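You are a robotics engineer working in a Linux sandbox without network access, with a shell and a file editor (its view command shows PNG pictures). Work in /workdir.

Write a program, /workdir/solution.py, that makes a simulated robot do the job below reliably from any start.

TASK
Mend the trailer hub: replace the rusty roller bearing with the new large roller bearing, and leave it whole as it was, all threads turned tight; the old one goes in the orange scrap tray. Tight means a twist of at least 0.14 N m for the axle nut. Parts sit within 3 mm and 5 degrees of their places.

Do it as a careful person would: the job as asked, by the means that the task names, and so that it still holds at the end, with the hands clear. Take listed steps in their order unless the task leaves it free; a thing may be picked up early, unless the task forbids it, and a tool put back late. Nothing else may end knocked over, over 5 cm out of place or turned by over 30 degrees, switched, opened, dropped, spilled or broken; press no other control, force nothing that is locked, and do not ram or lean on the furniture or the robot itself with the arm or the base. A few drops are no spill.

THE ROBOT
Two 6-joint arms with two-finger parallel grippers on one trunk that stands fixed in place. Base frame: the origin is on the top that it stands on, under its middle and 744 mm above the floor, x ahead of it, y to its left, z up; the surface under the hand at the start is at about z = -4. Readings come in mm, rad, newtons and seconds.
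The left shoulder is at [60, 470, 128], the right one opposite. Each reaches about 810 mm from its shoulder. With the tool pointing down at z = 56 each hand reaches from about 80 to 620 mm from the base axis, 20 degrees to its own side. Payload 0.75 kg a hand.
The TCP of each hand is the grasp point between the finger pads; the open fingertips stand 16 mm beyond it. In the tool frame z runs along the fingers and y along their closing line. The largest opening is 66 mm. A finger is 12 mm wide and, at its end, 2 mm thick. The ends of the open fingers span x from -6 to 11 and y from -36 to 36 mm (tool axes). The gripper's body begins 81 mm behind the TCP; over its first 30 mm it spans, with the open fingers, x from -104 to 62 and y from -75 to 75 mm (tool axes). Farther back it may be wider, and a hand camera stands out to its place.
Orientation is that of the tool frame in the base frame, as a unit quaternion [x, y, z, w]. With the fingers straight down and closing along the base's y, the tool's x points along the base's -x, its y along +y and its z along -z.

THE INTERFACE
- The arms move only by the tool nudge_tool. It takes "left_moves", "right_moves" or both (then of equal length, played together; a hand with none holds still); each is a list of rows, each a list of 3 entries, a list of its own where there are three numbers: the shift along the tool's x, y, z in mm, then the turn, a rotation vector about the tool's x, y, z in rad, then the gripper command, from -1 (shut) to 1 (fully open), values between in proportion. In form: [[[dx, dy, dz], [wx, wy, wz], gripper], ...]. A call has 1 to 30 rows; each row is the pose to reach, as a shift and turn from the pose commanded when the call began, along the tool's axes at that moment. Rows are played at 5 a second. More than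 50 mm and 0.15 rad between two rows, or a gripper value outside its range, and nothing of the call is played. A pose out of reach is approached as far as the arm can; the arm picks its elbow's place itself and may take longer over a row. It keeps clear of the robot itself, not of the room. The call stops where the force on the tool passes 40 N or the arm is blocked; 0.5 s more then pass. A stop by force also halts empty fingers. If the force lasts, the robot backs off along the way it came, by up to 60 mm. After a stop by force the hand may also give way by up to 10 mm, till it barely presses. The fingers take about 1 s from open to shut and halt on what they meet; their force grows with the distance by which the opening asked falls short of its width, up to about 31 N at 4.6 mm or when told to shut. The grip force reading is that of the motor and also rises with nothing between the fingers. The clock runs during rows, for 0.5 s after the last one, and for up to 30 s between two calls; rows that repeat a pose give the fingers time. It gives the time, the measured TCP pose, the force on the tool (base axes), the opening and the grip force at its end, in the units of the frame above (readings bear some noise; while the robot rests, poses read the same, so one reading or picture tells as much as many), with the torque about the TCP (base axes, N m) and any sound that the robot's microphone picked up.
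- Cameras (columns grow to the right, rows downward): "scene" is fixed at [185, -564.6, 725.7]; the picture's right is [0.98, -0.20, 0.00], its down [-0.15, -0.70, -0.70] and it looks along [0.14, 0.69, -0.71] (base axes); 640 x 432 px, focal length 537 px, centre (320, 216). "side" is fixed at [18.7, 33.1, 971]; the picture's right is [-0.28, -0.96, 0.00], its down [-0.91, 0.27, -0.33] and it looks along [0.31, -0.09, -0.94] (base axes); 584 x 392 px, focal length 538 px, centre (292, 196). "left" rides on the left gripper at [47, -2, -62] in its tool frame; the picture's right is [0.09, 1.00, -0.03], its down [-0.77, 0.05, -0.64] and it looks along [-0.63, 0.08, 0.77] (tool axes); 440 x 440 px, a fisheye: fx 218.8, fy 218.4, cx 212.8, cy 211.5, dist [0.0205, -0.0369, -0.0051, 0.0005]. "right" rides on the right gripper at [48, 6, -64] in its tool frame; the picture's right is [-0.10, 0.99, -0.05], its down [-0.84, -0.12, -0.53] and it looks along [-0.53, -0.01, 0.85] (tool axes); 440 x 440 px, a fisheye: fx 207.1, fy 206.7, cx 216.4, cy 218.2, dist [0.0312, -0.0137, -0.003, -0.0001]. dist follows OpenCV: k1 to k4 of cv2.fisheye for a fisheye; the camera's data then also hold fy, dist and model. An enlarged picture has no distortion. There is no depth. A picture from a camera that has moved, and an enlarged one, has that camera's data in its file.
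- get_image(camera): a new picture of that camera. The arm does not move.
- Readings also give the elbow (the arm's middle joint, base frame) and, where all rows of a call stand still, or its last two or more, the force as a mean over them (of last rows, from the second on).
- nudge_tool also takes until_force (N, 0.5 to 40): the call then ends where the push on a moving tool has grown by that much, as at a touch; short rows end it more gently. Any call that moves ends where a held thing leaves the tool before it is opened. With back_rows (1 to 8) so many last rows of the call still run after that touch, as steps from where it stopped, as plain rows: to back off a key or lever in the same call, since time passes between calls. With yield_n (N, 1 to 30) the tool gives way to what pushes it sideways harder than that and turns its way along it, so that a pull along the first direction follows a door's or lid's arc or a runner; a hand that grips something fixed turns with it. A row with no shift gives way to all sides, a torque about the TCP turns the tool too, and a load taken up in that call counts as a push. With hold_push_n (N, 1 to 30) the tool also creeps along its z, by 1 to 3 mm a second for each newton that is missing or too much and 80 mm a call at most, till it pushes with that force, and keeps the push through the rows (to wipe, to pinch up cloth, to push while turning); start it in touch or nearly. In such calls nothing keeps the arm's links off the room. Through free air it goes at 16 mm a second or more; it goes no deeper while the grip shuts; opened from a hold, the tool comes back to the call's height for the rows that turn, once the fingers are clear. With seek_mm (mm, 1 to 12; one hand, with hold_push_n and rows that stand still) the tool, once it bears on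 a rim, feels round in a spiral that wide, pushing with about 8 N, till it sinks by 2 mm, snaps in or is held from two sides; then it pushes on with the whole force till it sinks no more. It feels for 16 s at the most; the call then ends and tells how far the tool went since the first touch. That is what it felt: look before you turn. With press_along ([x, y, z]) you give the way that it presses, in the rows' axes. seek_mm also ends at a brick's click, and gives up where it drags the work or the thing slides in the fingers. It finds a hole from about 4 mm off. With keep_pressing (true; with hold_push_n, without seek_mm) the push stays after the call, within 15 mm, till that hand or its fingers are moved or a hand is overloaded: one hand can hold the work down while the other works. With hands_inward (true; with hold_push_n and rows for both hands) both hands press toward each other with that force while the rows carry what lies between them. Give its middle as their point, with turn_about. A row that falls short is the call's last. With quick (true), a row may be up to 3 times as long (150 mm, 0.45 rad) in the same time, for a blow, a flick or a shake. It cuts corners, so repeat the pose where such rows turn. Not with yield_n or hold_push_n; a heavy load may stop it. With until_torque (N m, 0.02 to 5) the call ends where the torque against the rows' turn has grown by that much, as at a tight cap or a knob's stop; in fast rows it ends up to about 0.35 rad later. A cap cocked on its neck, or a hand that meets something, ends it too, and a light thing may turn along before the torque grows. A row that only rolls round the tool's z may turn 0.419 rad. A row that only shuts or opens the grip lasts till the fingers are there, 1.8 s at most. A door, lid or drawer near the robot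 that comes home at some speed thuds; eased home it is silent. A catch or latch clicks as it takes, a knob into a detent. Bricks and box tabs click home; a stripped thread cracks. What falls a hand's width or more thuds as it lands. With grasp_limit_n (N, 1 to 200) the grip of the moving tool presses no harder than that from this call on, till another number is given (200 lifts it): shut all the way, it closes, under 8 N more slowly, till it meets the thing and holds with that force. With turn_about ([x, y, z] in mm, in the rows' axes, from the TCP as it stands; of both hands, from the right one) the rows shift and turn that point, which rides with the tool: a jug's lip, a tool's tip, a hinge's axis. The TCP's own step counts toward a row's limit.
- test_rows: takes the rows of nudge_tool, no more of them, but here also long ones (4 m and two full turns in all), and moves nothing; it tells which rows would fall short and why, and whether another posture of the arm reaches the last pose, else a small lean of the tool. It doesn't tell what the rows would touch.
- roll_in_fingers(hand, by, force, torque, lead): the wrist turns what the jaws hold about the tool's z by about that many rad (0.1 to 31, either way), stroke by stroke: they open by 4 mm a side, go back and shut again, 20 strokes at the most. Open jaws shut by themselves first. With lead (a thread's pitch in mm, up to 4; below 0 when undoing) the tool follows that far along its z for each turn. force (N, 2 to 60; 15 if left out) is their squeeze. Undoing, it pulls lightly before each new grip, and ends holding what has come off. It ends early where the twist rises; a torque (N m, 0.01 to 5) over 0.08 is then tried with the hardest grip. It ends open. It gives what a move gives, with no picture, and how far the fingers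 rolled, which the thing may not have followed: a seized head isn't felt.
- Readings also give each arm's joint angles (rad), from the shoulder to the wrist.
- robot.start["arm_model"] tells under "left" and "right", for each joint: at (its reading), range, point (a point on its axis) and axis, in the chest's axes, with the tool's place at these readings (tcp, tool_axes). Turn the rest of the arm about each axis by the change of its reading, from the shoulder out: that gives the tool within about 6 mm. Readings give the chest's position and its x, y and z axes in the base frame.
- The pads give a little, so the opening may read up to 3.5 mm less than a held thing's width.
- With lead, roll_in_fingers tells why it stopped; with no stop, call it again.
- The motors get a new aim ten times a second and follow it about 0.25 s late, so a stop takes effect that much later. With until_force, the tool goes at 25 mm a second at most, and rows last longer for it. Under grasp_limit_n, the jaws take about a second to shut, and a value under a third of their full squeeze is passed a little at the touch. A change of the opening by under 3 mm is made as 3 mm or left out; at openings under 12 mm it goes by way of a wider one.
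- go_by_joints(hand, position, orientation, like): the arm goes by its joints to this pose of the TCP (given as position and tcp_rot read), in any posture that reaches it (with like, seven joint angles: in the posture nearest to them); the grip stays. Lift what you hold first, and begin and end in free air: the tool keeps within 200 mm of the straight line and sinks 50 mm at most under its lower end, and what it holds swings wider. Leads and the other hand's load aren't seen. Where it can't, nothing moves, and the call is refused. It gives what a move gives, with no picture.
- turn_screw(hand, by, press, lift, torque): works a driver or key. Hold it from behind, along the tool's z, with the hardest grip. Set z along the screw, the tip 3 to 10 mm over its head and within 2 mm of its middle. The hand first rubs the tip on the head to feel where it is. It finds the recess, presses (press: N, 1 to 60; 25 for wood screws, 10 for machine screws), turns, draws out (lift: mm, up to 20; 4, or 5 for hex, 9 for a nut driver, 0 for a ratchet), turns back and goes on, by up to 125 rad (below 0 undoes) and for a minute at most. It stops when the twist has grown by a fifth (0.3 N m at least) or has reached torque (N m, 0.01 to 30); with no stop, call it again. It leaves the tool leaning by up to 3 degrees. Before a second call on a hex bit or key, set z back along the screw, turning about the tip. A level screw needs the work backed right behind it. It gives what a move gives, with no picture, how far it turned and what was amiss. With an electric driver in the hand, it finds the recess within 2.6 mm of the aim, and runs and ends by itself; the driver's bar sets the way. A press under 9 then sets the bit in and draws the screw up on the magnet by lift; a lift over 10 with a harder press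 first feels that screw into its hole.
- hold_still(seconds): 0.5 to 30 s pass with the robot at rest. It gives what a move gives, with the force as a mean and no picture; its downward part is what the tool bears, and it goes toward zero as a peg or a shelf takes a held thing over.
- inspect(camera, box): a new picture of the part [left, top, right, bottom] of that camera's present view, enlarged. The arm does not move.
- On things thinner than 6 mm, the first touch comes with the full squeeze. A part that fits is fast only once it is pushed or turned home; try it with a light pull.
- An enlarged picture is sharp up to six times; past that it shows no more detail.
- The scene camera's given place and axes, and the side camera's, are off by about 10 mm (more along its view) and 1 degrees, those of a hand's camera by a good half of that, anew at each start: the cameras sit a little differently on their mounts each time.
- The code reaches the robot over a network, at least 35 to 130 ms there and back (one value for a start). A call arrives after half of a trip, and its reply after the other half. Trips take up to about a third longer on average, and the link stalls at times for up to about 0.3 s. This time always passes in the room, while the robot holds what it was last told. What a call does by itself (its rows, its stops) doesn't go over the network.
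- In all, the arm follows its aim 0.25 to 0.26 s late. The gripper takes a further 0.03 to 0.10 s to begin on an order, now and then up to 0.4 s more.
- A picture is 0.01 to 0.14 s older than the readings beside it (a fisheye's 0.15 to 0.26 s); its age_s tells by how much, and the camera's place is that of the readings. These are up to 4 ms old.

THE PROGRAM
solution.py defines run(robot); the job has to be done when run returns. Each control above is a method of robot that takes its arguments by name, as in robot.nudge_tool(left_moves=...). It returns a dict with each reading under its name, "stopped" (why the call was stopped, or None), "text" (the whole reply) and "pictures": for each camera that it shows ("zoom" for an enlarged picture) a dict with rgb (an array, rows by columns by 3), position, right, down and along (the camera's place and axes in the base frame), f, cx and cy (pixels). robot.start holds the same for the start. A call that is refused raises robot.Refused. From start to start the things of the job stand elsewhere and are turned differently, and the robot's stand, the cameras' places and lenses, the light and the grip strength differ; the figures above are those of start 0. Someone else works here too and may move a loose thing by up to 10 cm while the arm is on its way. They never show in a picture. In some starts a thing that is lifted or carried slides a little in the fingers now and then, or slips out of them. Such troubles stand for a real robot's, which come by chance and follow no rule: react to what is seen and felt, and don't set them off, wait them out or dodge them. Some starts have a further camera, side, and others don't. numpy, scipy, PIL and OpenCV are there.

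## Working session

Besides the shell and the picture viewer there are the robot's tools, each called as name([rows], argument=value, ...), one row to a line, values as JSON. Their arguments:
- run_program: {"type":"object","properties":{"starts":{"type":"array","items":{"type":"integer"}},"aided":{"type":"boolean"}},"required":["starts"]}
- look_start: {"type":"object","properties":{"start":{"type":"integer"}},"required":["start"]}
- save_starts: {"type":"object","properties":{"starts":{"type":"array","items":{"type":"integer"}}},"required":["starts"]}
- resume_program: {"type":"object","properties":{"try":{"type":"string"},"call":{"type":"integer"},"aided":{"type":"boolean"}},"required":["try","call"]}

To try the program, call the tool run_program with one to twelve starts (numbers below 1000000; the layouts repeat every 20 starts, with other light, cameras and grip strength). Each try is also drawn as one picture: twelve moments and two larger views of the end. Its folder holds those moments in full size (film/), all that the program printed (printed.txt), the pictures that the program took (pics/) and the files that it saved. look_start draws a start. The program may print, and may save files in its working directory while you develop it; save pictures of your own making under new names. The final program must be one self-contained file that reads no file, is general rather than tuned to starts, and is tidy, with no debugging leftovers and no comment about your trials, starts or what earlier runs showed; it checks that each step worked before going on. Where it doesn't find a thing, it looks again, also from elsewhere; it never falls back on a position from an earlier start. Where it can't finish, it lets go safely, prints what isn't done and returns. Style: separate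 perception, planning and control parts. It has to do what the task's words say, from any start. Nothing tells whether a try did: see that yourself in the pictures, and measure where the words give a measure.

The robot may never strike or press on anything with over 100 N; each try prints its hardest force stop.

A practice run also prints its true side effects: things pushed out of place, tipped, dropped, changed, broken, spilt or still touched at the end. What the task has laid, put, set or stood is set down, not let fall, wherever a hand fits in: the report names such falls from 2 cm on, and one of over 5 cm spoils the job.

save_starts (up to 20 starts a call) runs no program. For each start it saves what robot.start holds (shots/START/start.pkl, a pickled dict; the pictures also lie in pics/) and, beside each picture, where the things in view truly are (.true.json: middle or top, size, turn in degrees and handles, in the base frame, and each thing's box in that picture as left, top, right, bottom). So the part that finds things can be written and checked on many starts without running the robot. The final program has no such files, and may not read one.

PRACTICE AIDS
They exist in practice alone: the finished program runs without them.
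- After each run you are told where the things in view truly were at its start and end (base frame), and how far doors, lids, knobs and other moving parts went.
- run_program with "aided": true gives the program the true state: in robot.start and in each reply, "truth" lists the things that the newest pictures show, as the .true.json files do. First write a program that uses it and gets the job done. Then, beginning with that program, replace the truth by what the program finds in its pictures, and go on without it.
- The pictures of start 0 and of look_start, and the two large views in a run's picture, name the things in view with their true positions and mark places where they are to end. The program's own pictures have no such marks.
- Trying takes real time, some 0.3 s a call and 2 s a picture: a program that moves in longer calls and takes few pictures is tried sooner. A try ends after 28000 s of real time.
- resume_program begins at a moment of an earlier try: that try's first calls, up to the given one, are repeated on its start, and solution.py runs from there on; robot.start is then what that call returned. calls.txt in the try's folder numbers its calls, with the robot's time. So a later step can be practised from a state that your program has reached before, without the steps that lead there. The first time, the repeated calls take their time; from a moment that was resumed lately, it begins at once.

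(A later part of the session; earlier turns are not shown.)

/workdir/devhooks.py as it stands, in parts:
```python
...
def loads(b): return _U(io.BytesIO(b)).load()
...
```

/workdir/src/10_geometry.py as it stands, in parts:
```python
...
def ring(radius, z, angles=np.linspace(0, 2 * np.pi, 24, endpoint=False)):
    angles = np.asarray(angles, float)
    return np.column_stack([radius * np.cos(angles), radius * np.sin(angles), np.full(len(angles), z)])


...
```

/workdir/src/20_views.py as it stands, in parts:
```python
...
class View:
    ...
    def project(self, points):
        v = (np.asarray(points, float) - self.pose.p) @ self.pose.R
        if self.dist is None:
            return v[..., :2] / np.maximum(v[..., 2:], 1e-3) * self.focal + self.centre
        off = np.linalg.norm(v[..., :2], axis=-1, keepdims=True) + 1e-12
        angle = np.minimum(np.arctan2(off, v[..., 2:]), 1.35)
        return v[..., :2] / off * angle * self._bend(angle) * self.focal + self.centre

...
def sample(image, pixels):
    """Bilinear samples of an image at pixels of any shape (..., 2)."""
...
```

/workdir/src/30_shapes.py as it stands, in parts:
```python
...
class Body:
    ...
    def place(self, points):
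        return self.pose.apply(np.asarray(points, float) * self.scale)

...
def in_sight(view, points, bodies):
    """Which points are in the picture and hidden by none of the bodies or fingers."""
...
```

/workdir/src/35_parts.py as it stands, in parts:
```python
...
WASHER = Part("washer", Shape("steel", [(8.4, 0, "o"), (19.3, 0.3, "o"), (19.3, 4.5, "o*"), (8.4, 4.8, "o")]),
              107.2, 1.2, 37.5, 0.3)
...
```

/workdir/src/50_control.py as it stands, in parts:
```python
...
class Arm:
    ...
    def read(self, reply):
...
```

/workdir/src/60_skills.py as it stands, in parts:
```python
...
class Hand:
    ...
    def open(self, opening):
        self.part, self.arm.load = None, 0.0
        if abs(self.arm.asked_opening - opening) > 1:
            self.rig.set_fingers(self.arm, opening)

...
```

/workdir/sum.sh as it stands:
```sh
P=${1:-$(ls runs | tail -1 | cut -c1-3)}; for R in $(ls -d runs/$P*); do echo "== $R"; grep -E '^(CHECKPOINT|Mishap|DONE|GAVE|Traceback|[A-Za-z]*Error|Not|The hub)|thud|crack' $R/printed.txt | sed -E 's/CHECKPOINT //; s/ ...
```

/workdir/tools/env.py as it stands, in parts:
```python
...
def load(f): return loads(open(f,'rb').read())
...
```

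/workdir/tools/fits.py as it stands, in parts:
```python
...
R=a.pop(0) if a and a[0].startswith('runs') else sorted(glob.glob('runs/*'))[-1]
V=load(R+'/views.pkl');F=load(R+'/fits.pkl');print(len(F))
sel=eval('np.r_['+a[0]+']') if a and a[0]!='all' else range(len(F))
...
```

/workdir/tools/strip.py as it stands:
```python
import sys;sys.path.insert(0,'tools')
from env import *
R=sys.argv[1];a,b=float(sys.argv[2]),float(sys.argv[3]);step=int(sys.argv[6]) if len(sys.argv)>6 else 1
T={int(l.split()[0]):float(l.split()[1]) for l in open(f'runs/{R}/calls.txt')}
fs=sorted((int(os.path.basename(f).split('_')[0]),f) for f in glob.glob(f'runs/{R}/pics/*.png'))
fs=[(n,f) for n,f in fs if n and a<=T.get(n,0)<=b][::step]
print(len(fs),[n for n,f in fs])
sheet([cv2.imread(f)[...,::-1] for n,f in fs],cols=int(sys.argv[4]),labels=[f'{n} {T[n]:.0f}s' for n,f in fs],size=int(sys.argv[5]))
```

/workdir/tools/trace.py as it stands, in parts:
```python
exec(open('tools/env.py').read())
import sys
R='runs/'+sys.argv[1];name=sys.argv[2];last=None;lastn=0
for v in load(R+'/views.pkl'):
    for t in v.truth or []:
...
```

View /workdir/view/a.png

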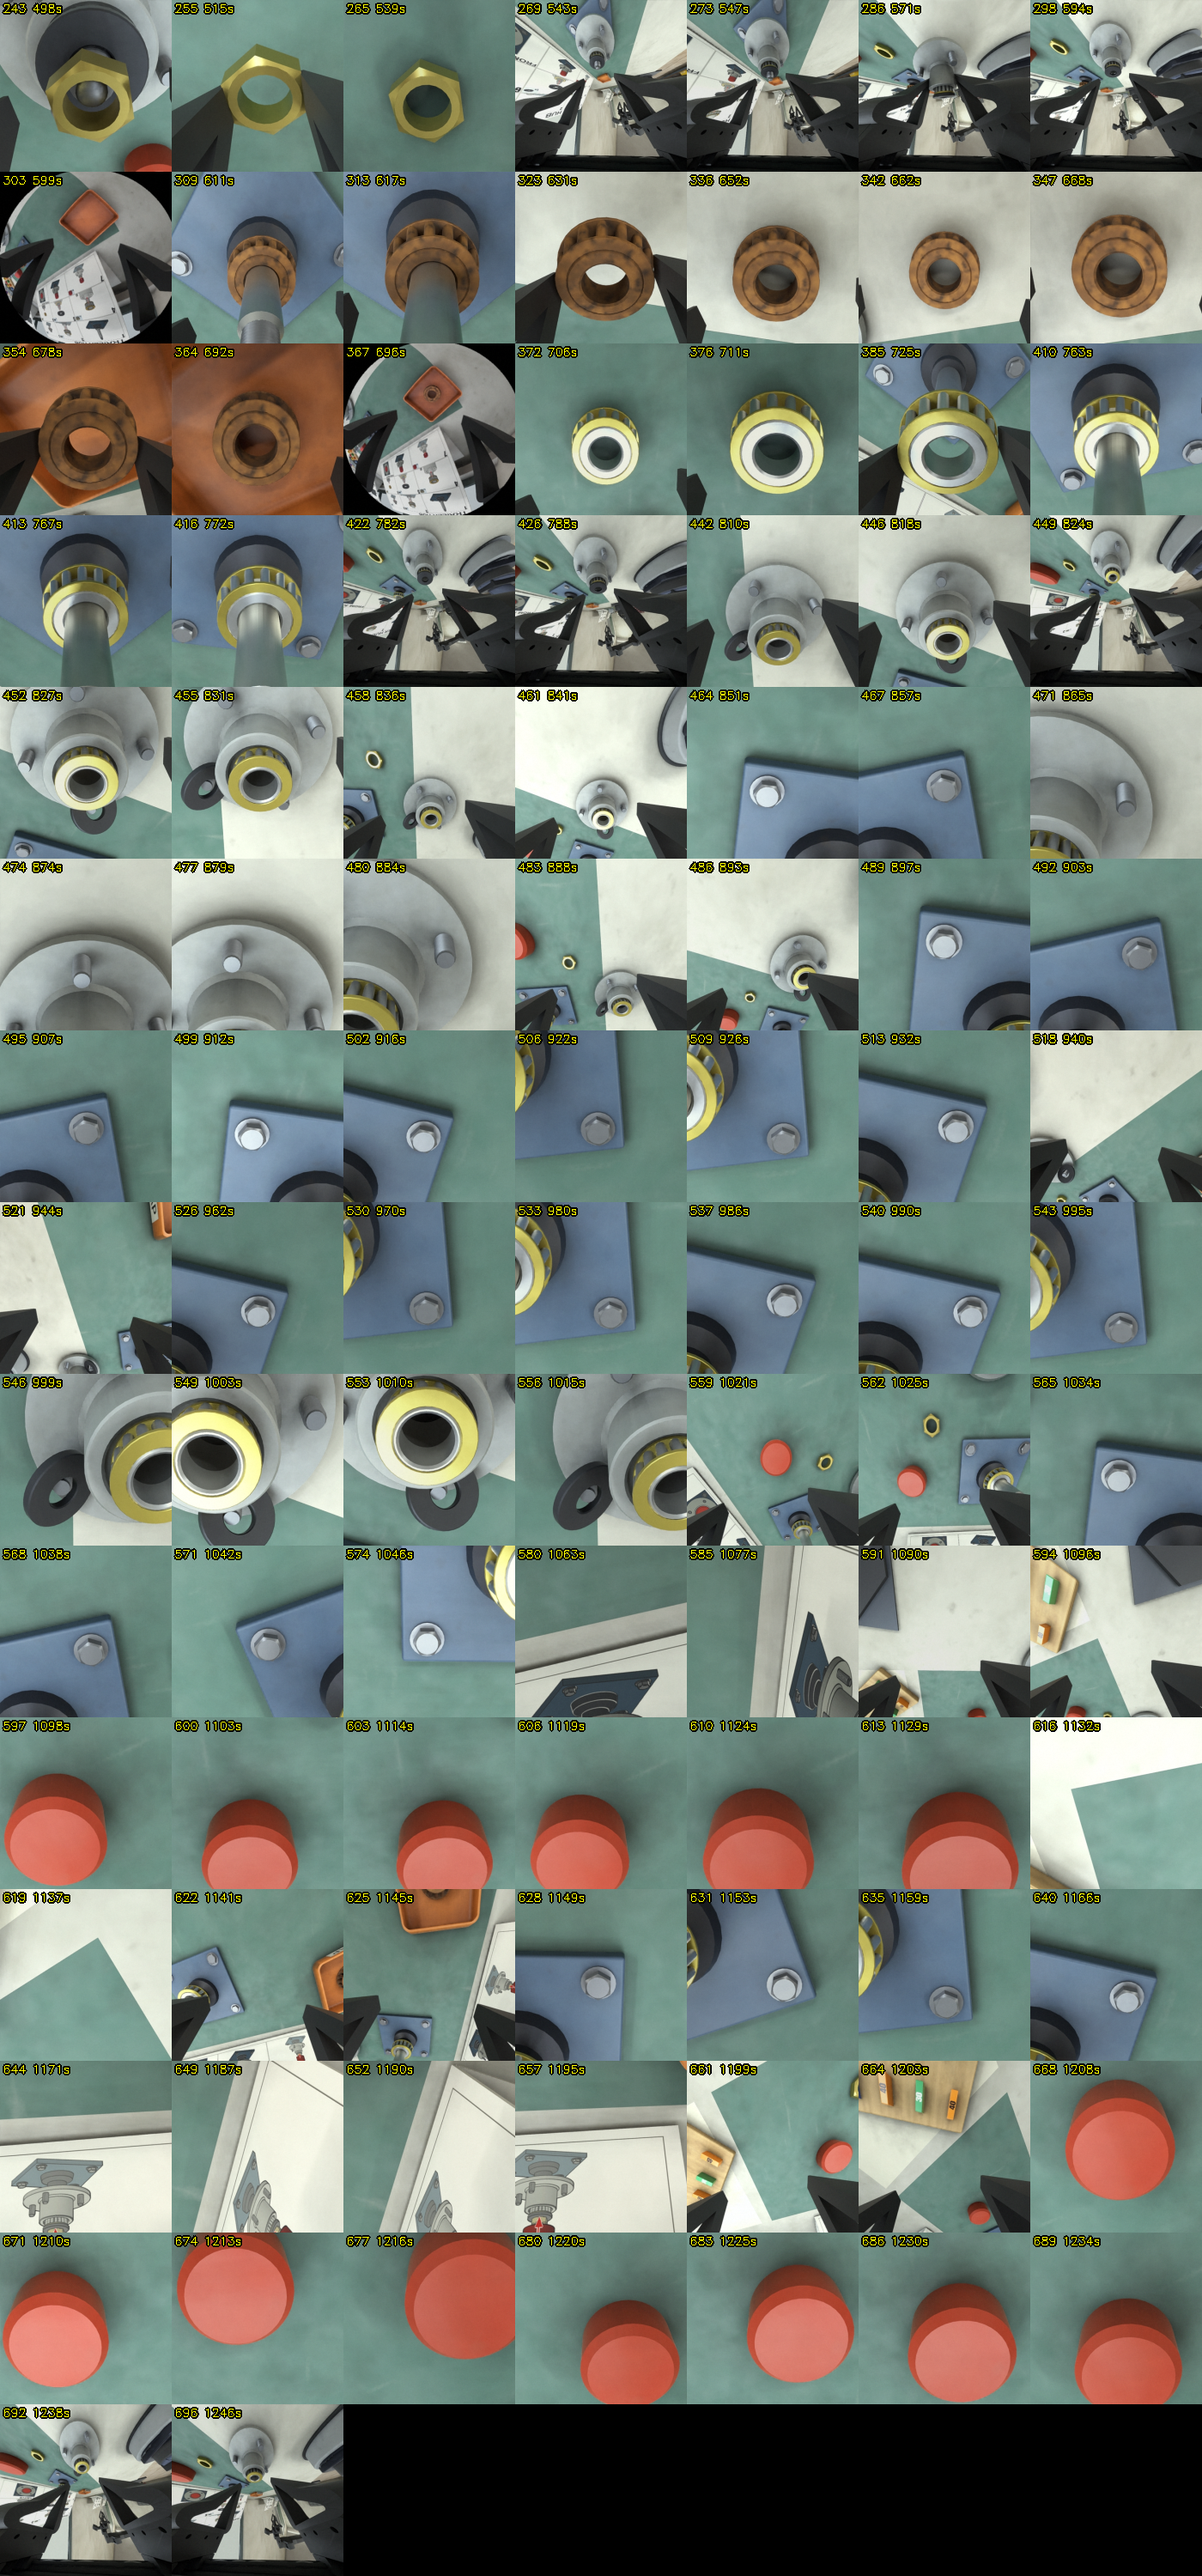

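```bash
cd /workdir && cat exp_drop.py; echo ----; cat exp_flip.py; echo ----; grep -l -E "CHECKPOINT [0-9]+ (put_on|take_off|find) (washer|small)" runs/*/printed.txt; grep -c "hub slipped" runs/*/printed.txt | grep -v ":0"
```

```text
DROPPED=set()
_lift=Hand.lift
def _dev_lift(s):
    key=(s.part.name,bool(s.bench.on_spindle(s.part)))
    if key not in DROPPED:
        DROPPED.add(key)
        h=np.random.default_rng(DEV['n']).uniform(15,32)
        s.arm.load=s.part.weight
        up=h-(s.bench.rise(CAP) if key==('dust cap',True) else 5 if key==('axle nut',True) else 0)
        s.move(s.arm.pose.shifted(max(up,1)*UP),6.0)
        print('Mishap: INJECT',round(h))
        s.rig.set_fingers(s.arm,s.width+10)
        s.width=100;s.check_hold(True)
    _lift(s)
Hand.lift=_dev_lift
----
TIPPED=set()
def tip(job,part):
    b=job.bench
    for _ in range(2):
        body=b.bodies[part];hand=job.use(job.hand_for(body.middle))
        b.bodies[part]=body.turned(body.pose.R[:,1]*np.pi)
        grip=plan_grip(hand.arm,b,part,(SWING,-SWING),12.0);b.bodies[part]=body
        hand.take(part,grip);hand.lift()
        goal=plan_leaning_release(hand.arm,b,part,hand.grasp,-grip.lean if grip else hand.arm.pose.lean)
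        hand.travel(goal.shifted(CARRY_HEIGHT*UP));hand.touch_down(goal);hand.let_go();b.note_fall(part)
        if grip: return print('Mishap: INJECT tip',part.name)
        job.find(part)
_put_on=Job.put_on
def put_on(s,part):
    if part in (NEW,NUT,CAP) and part not in TIPPED:
        tip(s,part);TIPPED.add(part)
        if part is CAP:
            s.find(part);tip(s,part)
        body=s.bench.bodies[part];s.bench.bodies[part]=body.at(Pose(body.ground+[25,30,0]))
        return
    _put_on(s,part)
Job.put_on=put_on
----
runs/056_start25/printed.txt
runs/056_start26/printed.txt
runs/056_start27/printed.txt
runs/047_start5/printed.txt:1
runs/056_start25/printed.txt:2
runs/056_start26/printed.txt:2
runs/056_start27/printed.txt:2
runs/056_start41/printed.txt:2
runs/062_start100/printed.txt:1
runs/062_start107/printed.txt:1
```

```bash
cd /workdir && python3 - <<'E'
exec(open('tools/env.py').read())
ims=[];lab=[]
for R in sorted(glob.glob('runs/055*')+glob.glob('runs/057*')+glob.glob('runs/059*')+glob.glob('runs/061*')):
    try: V=load(R+'/views.pkl');F=load(R+'/fits.pkl')
    except Exception as e: print(R,e);continue
    out=[]
    for ks,bodies,sup in F:
        b=bodies[0]
        if b.shape is WASHER.shape and sup>0.42:
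            for k in ks:
                v=V[k];pts=b.place(np.vstack([ring(r,4.7) for r in (12,16)]))
                pts=pts[in_sight(v,pts,[])]
                if not len(pts): continue
                c=sample((v.rgb*v.gains).astype(np.float32),v.project(pts))
                hsv=cv2.cvtColor((np.median(c,0)/255).astype(np.float32)[None,None],cv2.COLOR_RGB2HSV)[0,0]
                out.append(f"{hsv[0]:.0f}/{hsv[1]:.2f}/{hsv[2]:.2f}".replace('0.','.'))
    print(R[5:],' '.join(out[:9]))
E
```

```text
055_start21 206/.22/.43 207/.22/.40 206/.22/.46 204/.20/.40 205/.19/.36 202/.19/.32 207/.21/.55 192/.15/.40
055_start22 222/.18/.32 220/.17/.25 225/.15/.31 222/.17/.35 225/.16/.27 226/.09/.27 217/.14/.32 221/.21/.46
055_start23 238/.19/.30 241/.18/.25 236/.19/.30 235/.21/.41 236/.20/.37 235/.19/.44 243/.15/.29 254/.12/.27
055_start24 237/.22/.34 225/.12/.29 234/.22/.36 235/.22/.35 234/.22/.32 236/.19/.25 234/.23/.37 236/.22/.36
055_start28 228/.22/.31 232/.23/.23 231/.19/.26 231/.21/.28 230/.18/.26 234/.15/.25 227/.20/.27 226/.23/.39
055_start29 222/.23/.39 223/.19/.36 222/.22/.47 223/.22/.50 221/.22/.48 226/.18/.33 225/.22/.51 222/.21/.44
057_start20 317/.16/.25 323/.16/.22 335/.18/.30 326/.16/.29 332/.18/.28 331/.19/.28 321/.15/.27 296/.15/.36
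057_start61 228/.22/.36 225/.21/.36 226/.20/.40 226/.18/.33 226/.16/.28 225/.15/.28 226/.20/.41 224/.13/.35
057_start62 238/.14/.26 229/.15/.22 238/.12/.23 235/.13/.29 239/.12/.22 262/.07/.21 235/.13/.27 231/.15/.39
057_start63 228/.13/.26 231/.13/.20 225/.14/.26 223/.16/.34 222/.15/.29 221/.15/.34 235/.10/.22 229/.06/.22
057_start64 220/.18/.35 220/.15/.33 217/.19/.38 220/.17/.40 217/.19/.36 226/.15/.31 218/.20/.50 217/.17/.45
057_start65 231/.09/.25 241/.08/.26 234/.11/.35 220/.14/.35 233/.09/.32 288/.04/.28 227/.12/.36 220/.16/.46
057_start66 226/.15/.34 225/.16/.32 226/.15/.36 228/.12/.32 232/.12/.29 231/.12/.29 226/.15/.39 225/.10/.33
057_start67 223/.14/.23 219/.14/.18 228/.13/.27 220/.12/.28 224/.12/.23 220/.08/.21 229/.13/.25 223/.15/.33
057_start68 232/.15/.27 223/.16/.23 229/.15/.29 227/.16/.36 231/.14/.28 271/.04/.28 227/.13/.26 224/.17/.39
057_start69 228/.20/.36 229/.16/.36 232/.17/.37 232/.17/.36 229/.15/.38 229/.15/.25 229/.16/.40 229/.15/.34
059_start80 230/.13/.26 251/.06/.25 252/.07/.28
059_start81 229/.15/.39 226/.15/.39 226/.15/.45
059_start84 226/.20/.44 206/.12/.42 225/.20/.41 226/.19/.43 225/.20/.43 227/.13/.29 221/.20/.42 225/.19/.45
059_start85 242/.09/.21 253/.06/.23 235/.08/.31 224/.14/.36 233/.07/.35 284/.05/.24 231/.09/.27 225/.14/.44
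059_start86 226/.18/.39 226/.19/.37 229/.17/.40
059_start87 234/.16/.32 223/.16/.26 233/.14/.25
061_start80 234/.12/.22 252/.08/.23 255/.08/.25 241/.09/.31 255/.06/.25 257/.06/.24 245/.06/.29 226/.16/.42
061_start82 229/.10/.31 230/.11/.22 226/.09/.26
061_start83 223/.13/.33 230/.13/.27 226/.15/.31 227/.16/.44 227/.15/.40 221/.15/.44 234/.07/.32 256/.07/.29
061_start85 239/.09/.21 240/.03/.23 237/.09/.34 227/.13/.36 229/.07/.30 251/.04/.26 223/.11/.30 223/.16/.43
061_start86 229/.18/.38 225/.19/.33 237/.16/.40 229/.16/.36 232/.16/.29 229/.14/.32 231/.17/.43 227/.15/.40
061_start89 220/.20/.41 218/.16/.33 223/.20/.38 224/.19/.36 225/.20/.37 226/.16/.25 222/.20/.41 226/.16/.35
```

```bash
cd /workdir && for f in $(grep -l "slipped" runs/04*/printed.txt runs/05[0-57-9]*/printed.txt runs/06[01]*/printed.txt); do echo "== $f"; grep -B4 "slipped" $f | grep -v -E "SEE|TRUTH|lag" | sed -E "s/ax=\[[^]]*\] //; s/Tz=[^ ]* //; s/F=\[[^]]*\] //" | cut -c1-150; done 2>/dev/null | head -110; python3 tools/strip.py 062_start107 480 1000 8 170
```

```text
== runs/047_start2/printed.txt
  [252] 464 l nu2 tip=[323.9 -60.3  62. ] y=-0.00 w=59.0 
  [253] 465 l nu5 tip=[324.3 -59.6  45.6] y=0.00 w=59.0 
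  [254] 467 l nu2 tip=[323.2 -60.   53.4] y=0.00 w=38.2 
  [255] 470 l nu19 tip=[323.4 -59.4 103.8] y=-0.00 w=14.4 {'stopped': 'the held thing left the tool'}
Mishap: the rusty bearing slipped out of the fingers
== runs/047_start5/printed.txt
Mishap: the right hand was stopped: stopped in row 4 (right hand): the force on the tool passed its limit at 49 N (the readings are from after the sto
CHECKPOINT 243 free_hand hub
  [244] 419 r nu12 tip=[345.2 -10.2 180.7] y=0.35 w=47.9 
  [245] 421 r nu12 tip=[345.1 -19.1 144.8] y=0.36 w=10.9 {'stopped': 'the force on the tool passed its limit at 68 N (the readings are from ', 'heard'
Mishap: the hub slipped out of the fingers
== runs/054_start6/printed.txt
  [281] 534 r nu6 tip=[ 413.  -126.9    3.5] y=-0.00 w=58.0 
  [282] 535 r nu2 tip=[ 412.5 -127.3    2.4] y=-0.00 w=40.2 
  [283] 538 r nu7 tip=[ 411.1 -125.2   27.3] y=-0.01 w=0.0 {'stopped': 'the held thing left the tool'}
  [285] 542 r nu2 tip=[ 411.5 -124.9   27.2] y=-0.01 w=58.0 
Mishap: the new bearing slipped out of the fingers
== runs/055_start29/printed.txt
     trim 2 miss [-0.3  0.2  0.3]
  [278] 519 l nu2 tip=[334.5  21.8  41.6] y=-0.00 w=42.2 
  [279] 520 l nu19 tip=[334.6  21.1  66.9] y=-0.00 w=18.5 {'stopped': 'the held thing left the tool'}
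  [281] 524 l nu2 tip=[334.3  20.9  66.8] y=-0.00 w=59.2 
Mishap: the rusty bearing slipped out of the fingers.
== runs/057_start20/printed.txt
  [129] 197 r nu7 tip=[349.   -4.5 148.5] y=2.62 w=47.9 
  [130] 203 r nu26 tip=[ 367.1 -155.6  135.5] y=-0.30 w=47.9 
  [131] 205 r nu7 tip=[ 367.  -156.1   47.1] y=-0.30 w=0.0 {'stopped': 'the held thing left the tool'}
  [133] 208 r nu2 tip=[ 367.  -156.1   47.1] y=-0.30 w=65.6 
Mishap: the dust cap slipped out of the fingers.
--
     trim 9 miss [-0.5  0.2 -0.2]
  [318] 566 r nu2 tip=[348.5  -3.7  39.2] y=0.00 w=43.0 
  [319] 569 r nu20 tip=[349.1  -3.6  80.3] y=-0.00 w=19.2 {'stopped': 'the held thing left the tool'}
  [321] 572 r nu2 tip=[349.1  -3.6  80.3] y=-0.00 w=60.8 
Mishap: the rusty bearing slipped out of the fingers.
== runs/057_start62/printed.txt
  [318] 587 r nu19 tip=[324.5 -59.6 139.7] y=0.00 w=41.2 
  [319] 588 r nu1 tip=[324.7 -59.5 145.4] y=0.00 w=41.2 
  [320] 591 r nu10 tip=[215.3  29.4 145.9] y=0.00 w=0.0 {'stopped': 'the held thing left the tool', 'heard': 'thud'}
  [322] 594 r nu2 tip=[214.5  29.3 145.5] y=0.00 w=59.1 
Mishap: the rusty bearing slipped out of the fingers.
== runs/057_start67/printed.txt
     trim 6 miss [ 0.1 -0.1  0.1]
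  [271] 515 r nu2 tip=[325.7 -63.3  42.2] y=-0.00 w=41.2 
  [272] 516 r nu19 tip=[325.6 -62.7  54.7] y=-0.01 w=18.5 {'stopped': 'the held thing left the tool'}
  [274] 519 r nu2 tip=[325.8 -62.8  54.7] y=-0.01 w=59.1 
Mishap: the rusty bearing slipped out of the fingers.
--
  [677] 1157 r nu2 tip=[324.3 -64.2 105. ] y=-0.01 w=47.3 
  [679] 1160 r nu2 tip=[319.6 -70.  100.5] y=-0.02 w=46.2 {'heard': 'snap'}
  [681] 1163 r nu2 tip=[312.3 -83.9  89.6] y=-0.00 w=29.1 {'stopped': 'the held thing left the tool'}
  [683] 1166 r nu2 tip=[310.  -81.2  92.2] y=-0.01 w=64.7 
Mishap: the dust cap slipped out of the fingers.
== runs/059_start80/printed.txt
  [401] 726 r nu30 tip=[ 130.2 -211.   134.6] y=1.73 w=43.8 
  [402] 727 r nu1 tip=[ 130.7 -211.5  134.9] y=1.75 w=43.8 
  [403] 730 r nu8 tip=[ 131.  -211.1   56.9] y=1.75 w=0.0 {'stopped': 'the held thing left the tool'}
  [405] 733 r nu2 tip=[ 131.  -211.1   56.9] y=1.75 w=60.6 
Mishap: the new bearing slipped out of the fingers.
== runs/059_start86/printed.txt
     trim 10 miss [-0.8  0.5  1. ]
  [428] 732 r nu2 tip=[  78.  -173.4    3. ] y=-0.81 w=40.3 
  [429] 735 r nu10 tip=[  78.5 -173.4   47. ] y=-0.81 w=0.0 {'stopped': 'the held thing left the tool'}
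  [431] 738 r nu2 tip=[  78.8 -173.6   47. ] y=-0.81 w=58.3 
Mishap: the new bearing slipped out of the fingers.
== runs/061_start83/printed.txt
     trim 1 miss [ 0.3 -0.  -0.3]
  [682] 1202 r nu2 tip=[ 290.5 -209.1    8.6] y=0.96 w=26.2 
  [683] 1204 r nu10 tip=[ 291.1 -209.1   50.9] y=0.97 w=0.0 {'stopped': 'the held thing left the tool'}
  [685] 1207 r nu2 tip=[ 291.  -209.1   50.9] y=0.97 w=40.9 
Mishap: the axle nut slipped out of the fingers.
--
  [885] 1577 r nu2 tip=[  92.2 -215.2   19.9] y=-1.10 w=49.1 
  [886] 1580 r nu10 tip=[  92.9 -215.5   58.6] y=-1.10 w=49.1 
  [887] 1588 r nu21 tip=[ 317.2 -232.7   59.8] y=0.80 w=0.0 {'stopped': 'the held thing left the tool'}
  [889] 1592 r nu2 tip=[ 316.9 -232.2   59.6] y=0.80 w=65.5 
Mishap: the dust cap slipped out of the fingers.
48 [229, 241, 254, 266, 275, 280, 284, 306, 309, 312, 316, 332, 340, 346, 350, 354, 373, 383, 390, 394, 406, 415, 419, 423, 427, 451, 454, 457, 461, 470, 490, 493, 496, 499, 503, 517, 542, 545, 549, 552, 555, 558, 561, 564, 567, 570, 573, 577]
```

View /workdir/view/a.png

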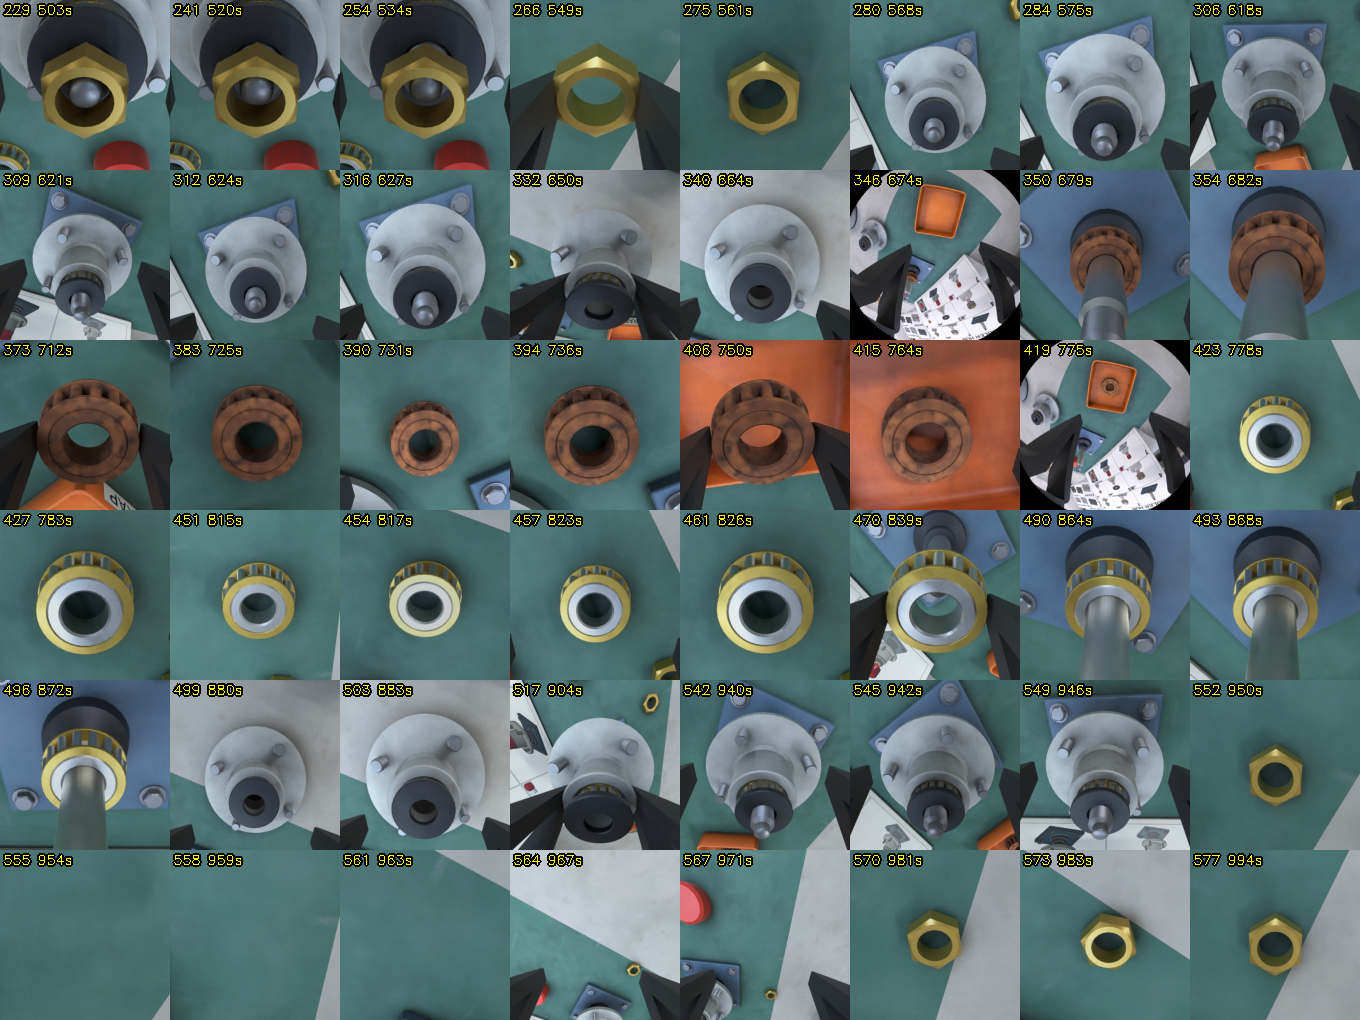

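```bash
cd /workdir && bash sum.sh 056 | cut -c1-900 | sed -n 3,8p; python3 - <<'E'
exec(open('tools/env.py').read())
np.set_printoptions(precision=3,suppress=True)
for R in sorted(glob.glob('runs/055*')+glob.glob('runs/057*')):
    L=loads(open(R+'/log.pkl','rb').read())
    ks=[i for i,(n,name,kw,r,a) in enumerate(L) if kw.get('until_torque')==0.2]
    if not ks: continue
    i=ks[-1];h='left' if 'left_moves' in L[i][2] else 'right'
    print(R[5:],h,' | '.join(f"{r[h+'_torque'][2]} q{a[h][1][5]:.3f} w{r[h+'_gripper_width']:.0f}" for n,name,kw,r,a in L[i:i+7] if h+'_torque' in r))
E
```

```text
== runs/056_start25
69 find new;75 - cap;!INJECT 31;!cap slipped;105 find cap;113 - cap;156 - nut;!INJECT 19;[248]thud;!nut slipped;250 find nut;275 - hub;!washer has shifted on the hub.;278 - washer;!INJECT 29;!washer slipped;293 find washer;300 - washer;329 - hub;!INJECT 27;!hub slipped;348 find hub;356 - hub;385 - rusty;!INJECT 17;!rusty slipped;415 find rusty;423 - rusty;!INJECT 24;!rusty slipped;476 find rusty;483 scrap rusty;!rusty slipped;504 find rusty;525 scrap rusty;554 + new;!INJECT 25;!new slipped;576 find new;584 + new;673 + hub;!INJECT 15;!hub slipped;692 find hub;701 + hub;783 + washer;!INJECT 21;!washer slipped;804 find washer;811 + washer;856 + nut;!INJECT 24;!nut slipped;873 find nut;880 + nut;1068 + cap;!INJECT 30;!cap slipped;1084 find cap;1091 + cap;1141 check_tray rusty;DONE;1146 end;
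== runs/056_start26
69 find new;77 - cap;!INJECT 26;!cap slipped;111 find cap;119 - cap;160 - nut;!INJECT 18;!nut slipped;254 find nut;261 - nut;296 - hub;!INJECT 27;!hub slipped;312 find hub;320 - hub;347 - rusty;!INJECT 21;!rusty slipped;365 find rusty;373 - rusty;405 + new;!INJECT 31;!new slipped;421 find new;428 + new;502 + hub;!INJECT 21;!hub slipped;517 find hub;524 + hub;!washer gone;527 find washer;543 + hub;!small gone;546 find small;564 - small;!left hand cannot get at the small.;564 - small;!left hand cannot get at the small.;564 - small;!left hand cannot get at the small.;564 - small;!left hand cannot get at the small.;564 - small;!left hand cannot get at the small.;564 - small;!left hand cannot get at the small.;564 - small;!left hand cannot get at the small.;GAVE UP ['the hub is not fitted', 'the small is not fitted', 'the washer is not fitted', ';564 end;
== runs/056_start27
69 find new;75 - cap;!INJECT 24;!cap slipped;113 find cap;121 - cap;167 - nut;!INJECT 28;!nut slipped;261 find nut;268 - nut;306 - hub;!INJECT 19;!hub slipped;323 find hub;331 - hub;362 - rusty;!INJECT 26;!rusty slipped;383 find rusty;390 - rusty;!INJECT 27;!rusty slipped;450 find rusty;458 scrap rusty;497 + new;!INJECT 27;!new slipped;518 find new;525 + new;563 + hub;!INJECT 31;!hub slipped;588 find hub;596 + hub;!washer gone;601 find washer;615 + hub;!small gone;618 find small;642 - small;!right hand cannot get at the small.;642 - small;!right hand cannot get at the small.;642 - small;!right hand cannot get at the small.;642 - small;!right hand cannot get at the small.;642 - small;!right hand cannot get at the small.;642 - small;!right hand cannot get at the small.;642 - small;!right hand cannot get at the small.;GAVE UP ['the hub is not fitted', 'the small is not fitted', 'the washer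 
055_start21 left -0.1 q1.770 w22 | -0.06 q1.777 w22 | 0.2 q1.776 w22 | 0.16 q1.776 w22 | 0.2 q1.775 w22 | 0.2 q1.775 w22 | 0.2 q1.775 w22
055_start22 right -0.05 q0.435 w21 | 0.01 q0.431 w21 | 0.31 q0.433 w21 | -0.07 q0.429 w21 | 0.0 q0.429 w40 | -0.03 q0.424 w40 | 0.01 q0.425 w66
055_start23 right -0.06 q1.861 w23 | -0.05 q1.857 w23 | 0.23 q1.860 w23 | 0.44 q1.860 w23 | -0.08 q1.855 w23 | 0.01 q1.848 w41 | 0.01 q1.844 w41
055_start24 left -0.03 q2.266 w22 | 0.02 q2.274 w21 | 0.36 q2.274 w21 | -0.03 q2.277 w21 | 0.0 q2.283 w39 | -0.02 q2.283 w39 | -0.01 q2.283 w66
055_start28 right -0.03 q-1.899 w22 | -0.01 q-1.900 w22 | 0.33 q-1.897 w22 | -0.05 q-1.900 w22 | 0.01 q-1.904 w40 | -0.02 q-1.904 w40 | 0.0 q-1.904 w66
055_start29 left -0.02 q-1.131 w22 | 0.05 q-1.125 w22 | 0.36 q-1.127 w22 | -0.09 q-1.125 w22 | -0.02 q-1.124 w40 | 0.04 q-1.124 w40 | -0.01 q-1.124 w66
057_start20 right -0.05 q-1.820 w23 | 0.01 q-1.823 w23 | 0.29 q-1.823 w23 | -0.05 q-1.825 w23 | -0.03 q-1.829 w40 | -0.04 q-1.833 w40 | -0.03 q-1.833 w66
057_start61 left -0.05 q-0.291 w22 | -0.01 q-0.288 w22 | 0.33 q-0.290 w22 | 0.0 q-0.288 w22 | 0.02 q-0.288 w40 | -0.01 q-0.288 w40 | -0.01 q-0.290 w66
057_start62 right -0.01 q-2.112 w22 | 0.02 q-2.115 w21 | 0.3 q-2.114 w21 | 0.0 q-2.115 w21 | -0.01 q-2.115 w39 | -0.01 q-2.121 w39 | 0.01 q-2.120 w66
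057_start63 right -0.12 q1.873 w23 | -0.09 q1.870 w23 | 0.24 q1.873 w23 | 0.0 q1.871 w23 | 0.0 q1.867 w41 | -0.01 q1.862 w41 | 0.01 q1.862 w66
057_start64 left 0.03 q2.283 w22 | 0.04 q2.287 w21 | 0.33 q2.286 w21 | -0.05 q2.291 w21 | 0.01 q2.291 w40 | 0.0 q2.292 w40 | 0.0 q2.292 w66
057_start65 right 0.06 q-2.363 w22 | 0.04 q-2.367 w22 | 0.38 q-2.367 w22 | 0.06 q-2.367 w22 | 0.0 q-2.368 w40 | -0.02 q-2.367 w40 | 0.0 q-2.367 w66
057_start66 left 0.03 q1.830 w21 | 0.05 q1.833 w21 | 0.38 q1.833 w21 | -0.04 q1.838 w21 | -0.01 q1.839 w39 | 0.0 q1.836 w39 | 0.02 q1.836 w66
057_start67 right 0.01 q-1.899 w22 | -0.02 q-1.901 w22 | 0.25 q-1.899 w22 | 0.07 q-1.899 w22 | -0.01 q-1.901 w40 | -0.02 q-1.902 w40 | -0.01 q-1.902 w66
057_start68 right -0.1 q-1.899 w22 | -0.07 q-1.901 w22 | 0.24 q-1.901 w22 | -0.07 q-1.902 w22 | -0.05 q-1.909 w40 | 0.0 q-1.915 w40 | -0.03 q-1.915 w66
057_start69 left -0.04 q2.011 w22 | 0.0 q2.012 w22 | 0.38 q2.012 w22 | -0.07 q2.018 w22 | 0.03 q2.019 w40 | 0.01 q2.021 w40 | -0.02 q2.021 w66
```

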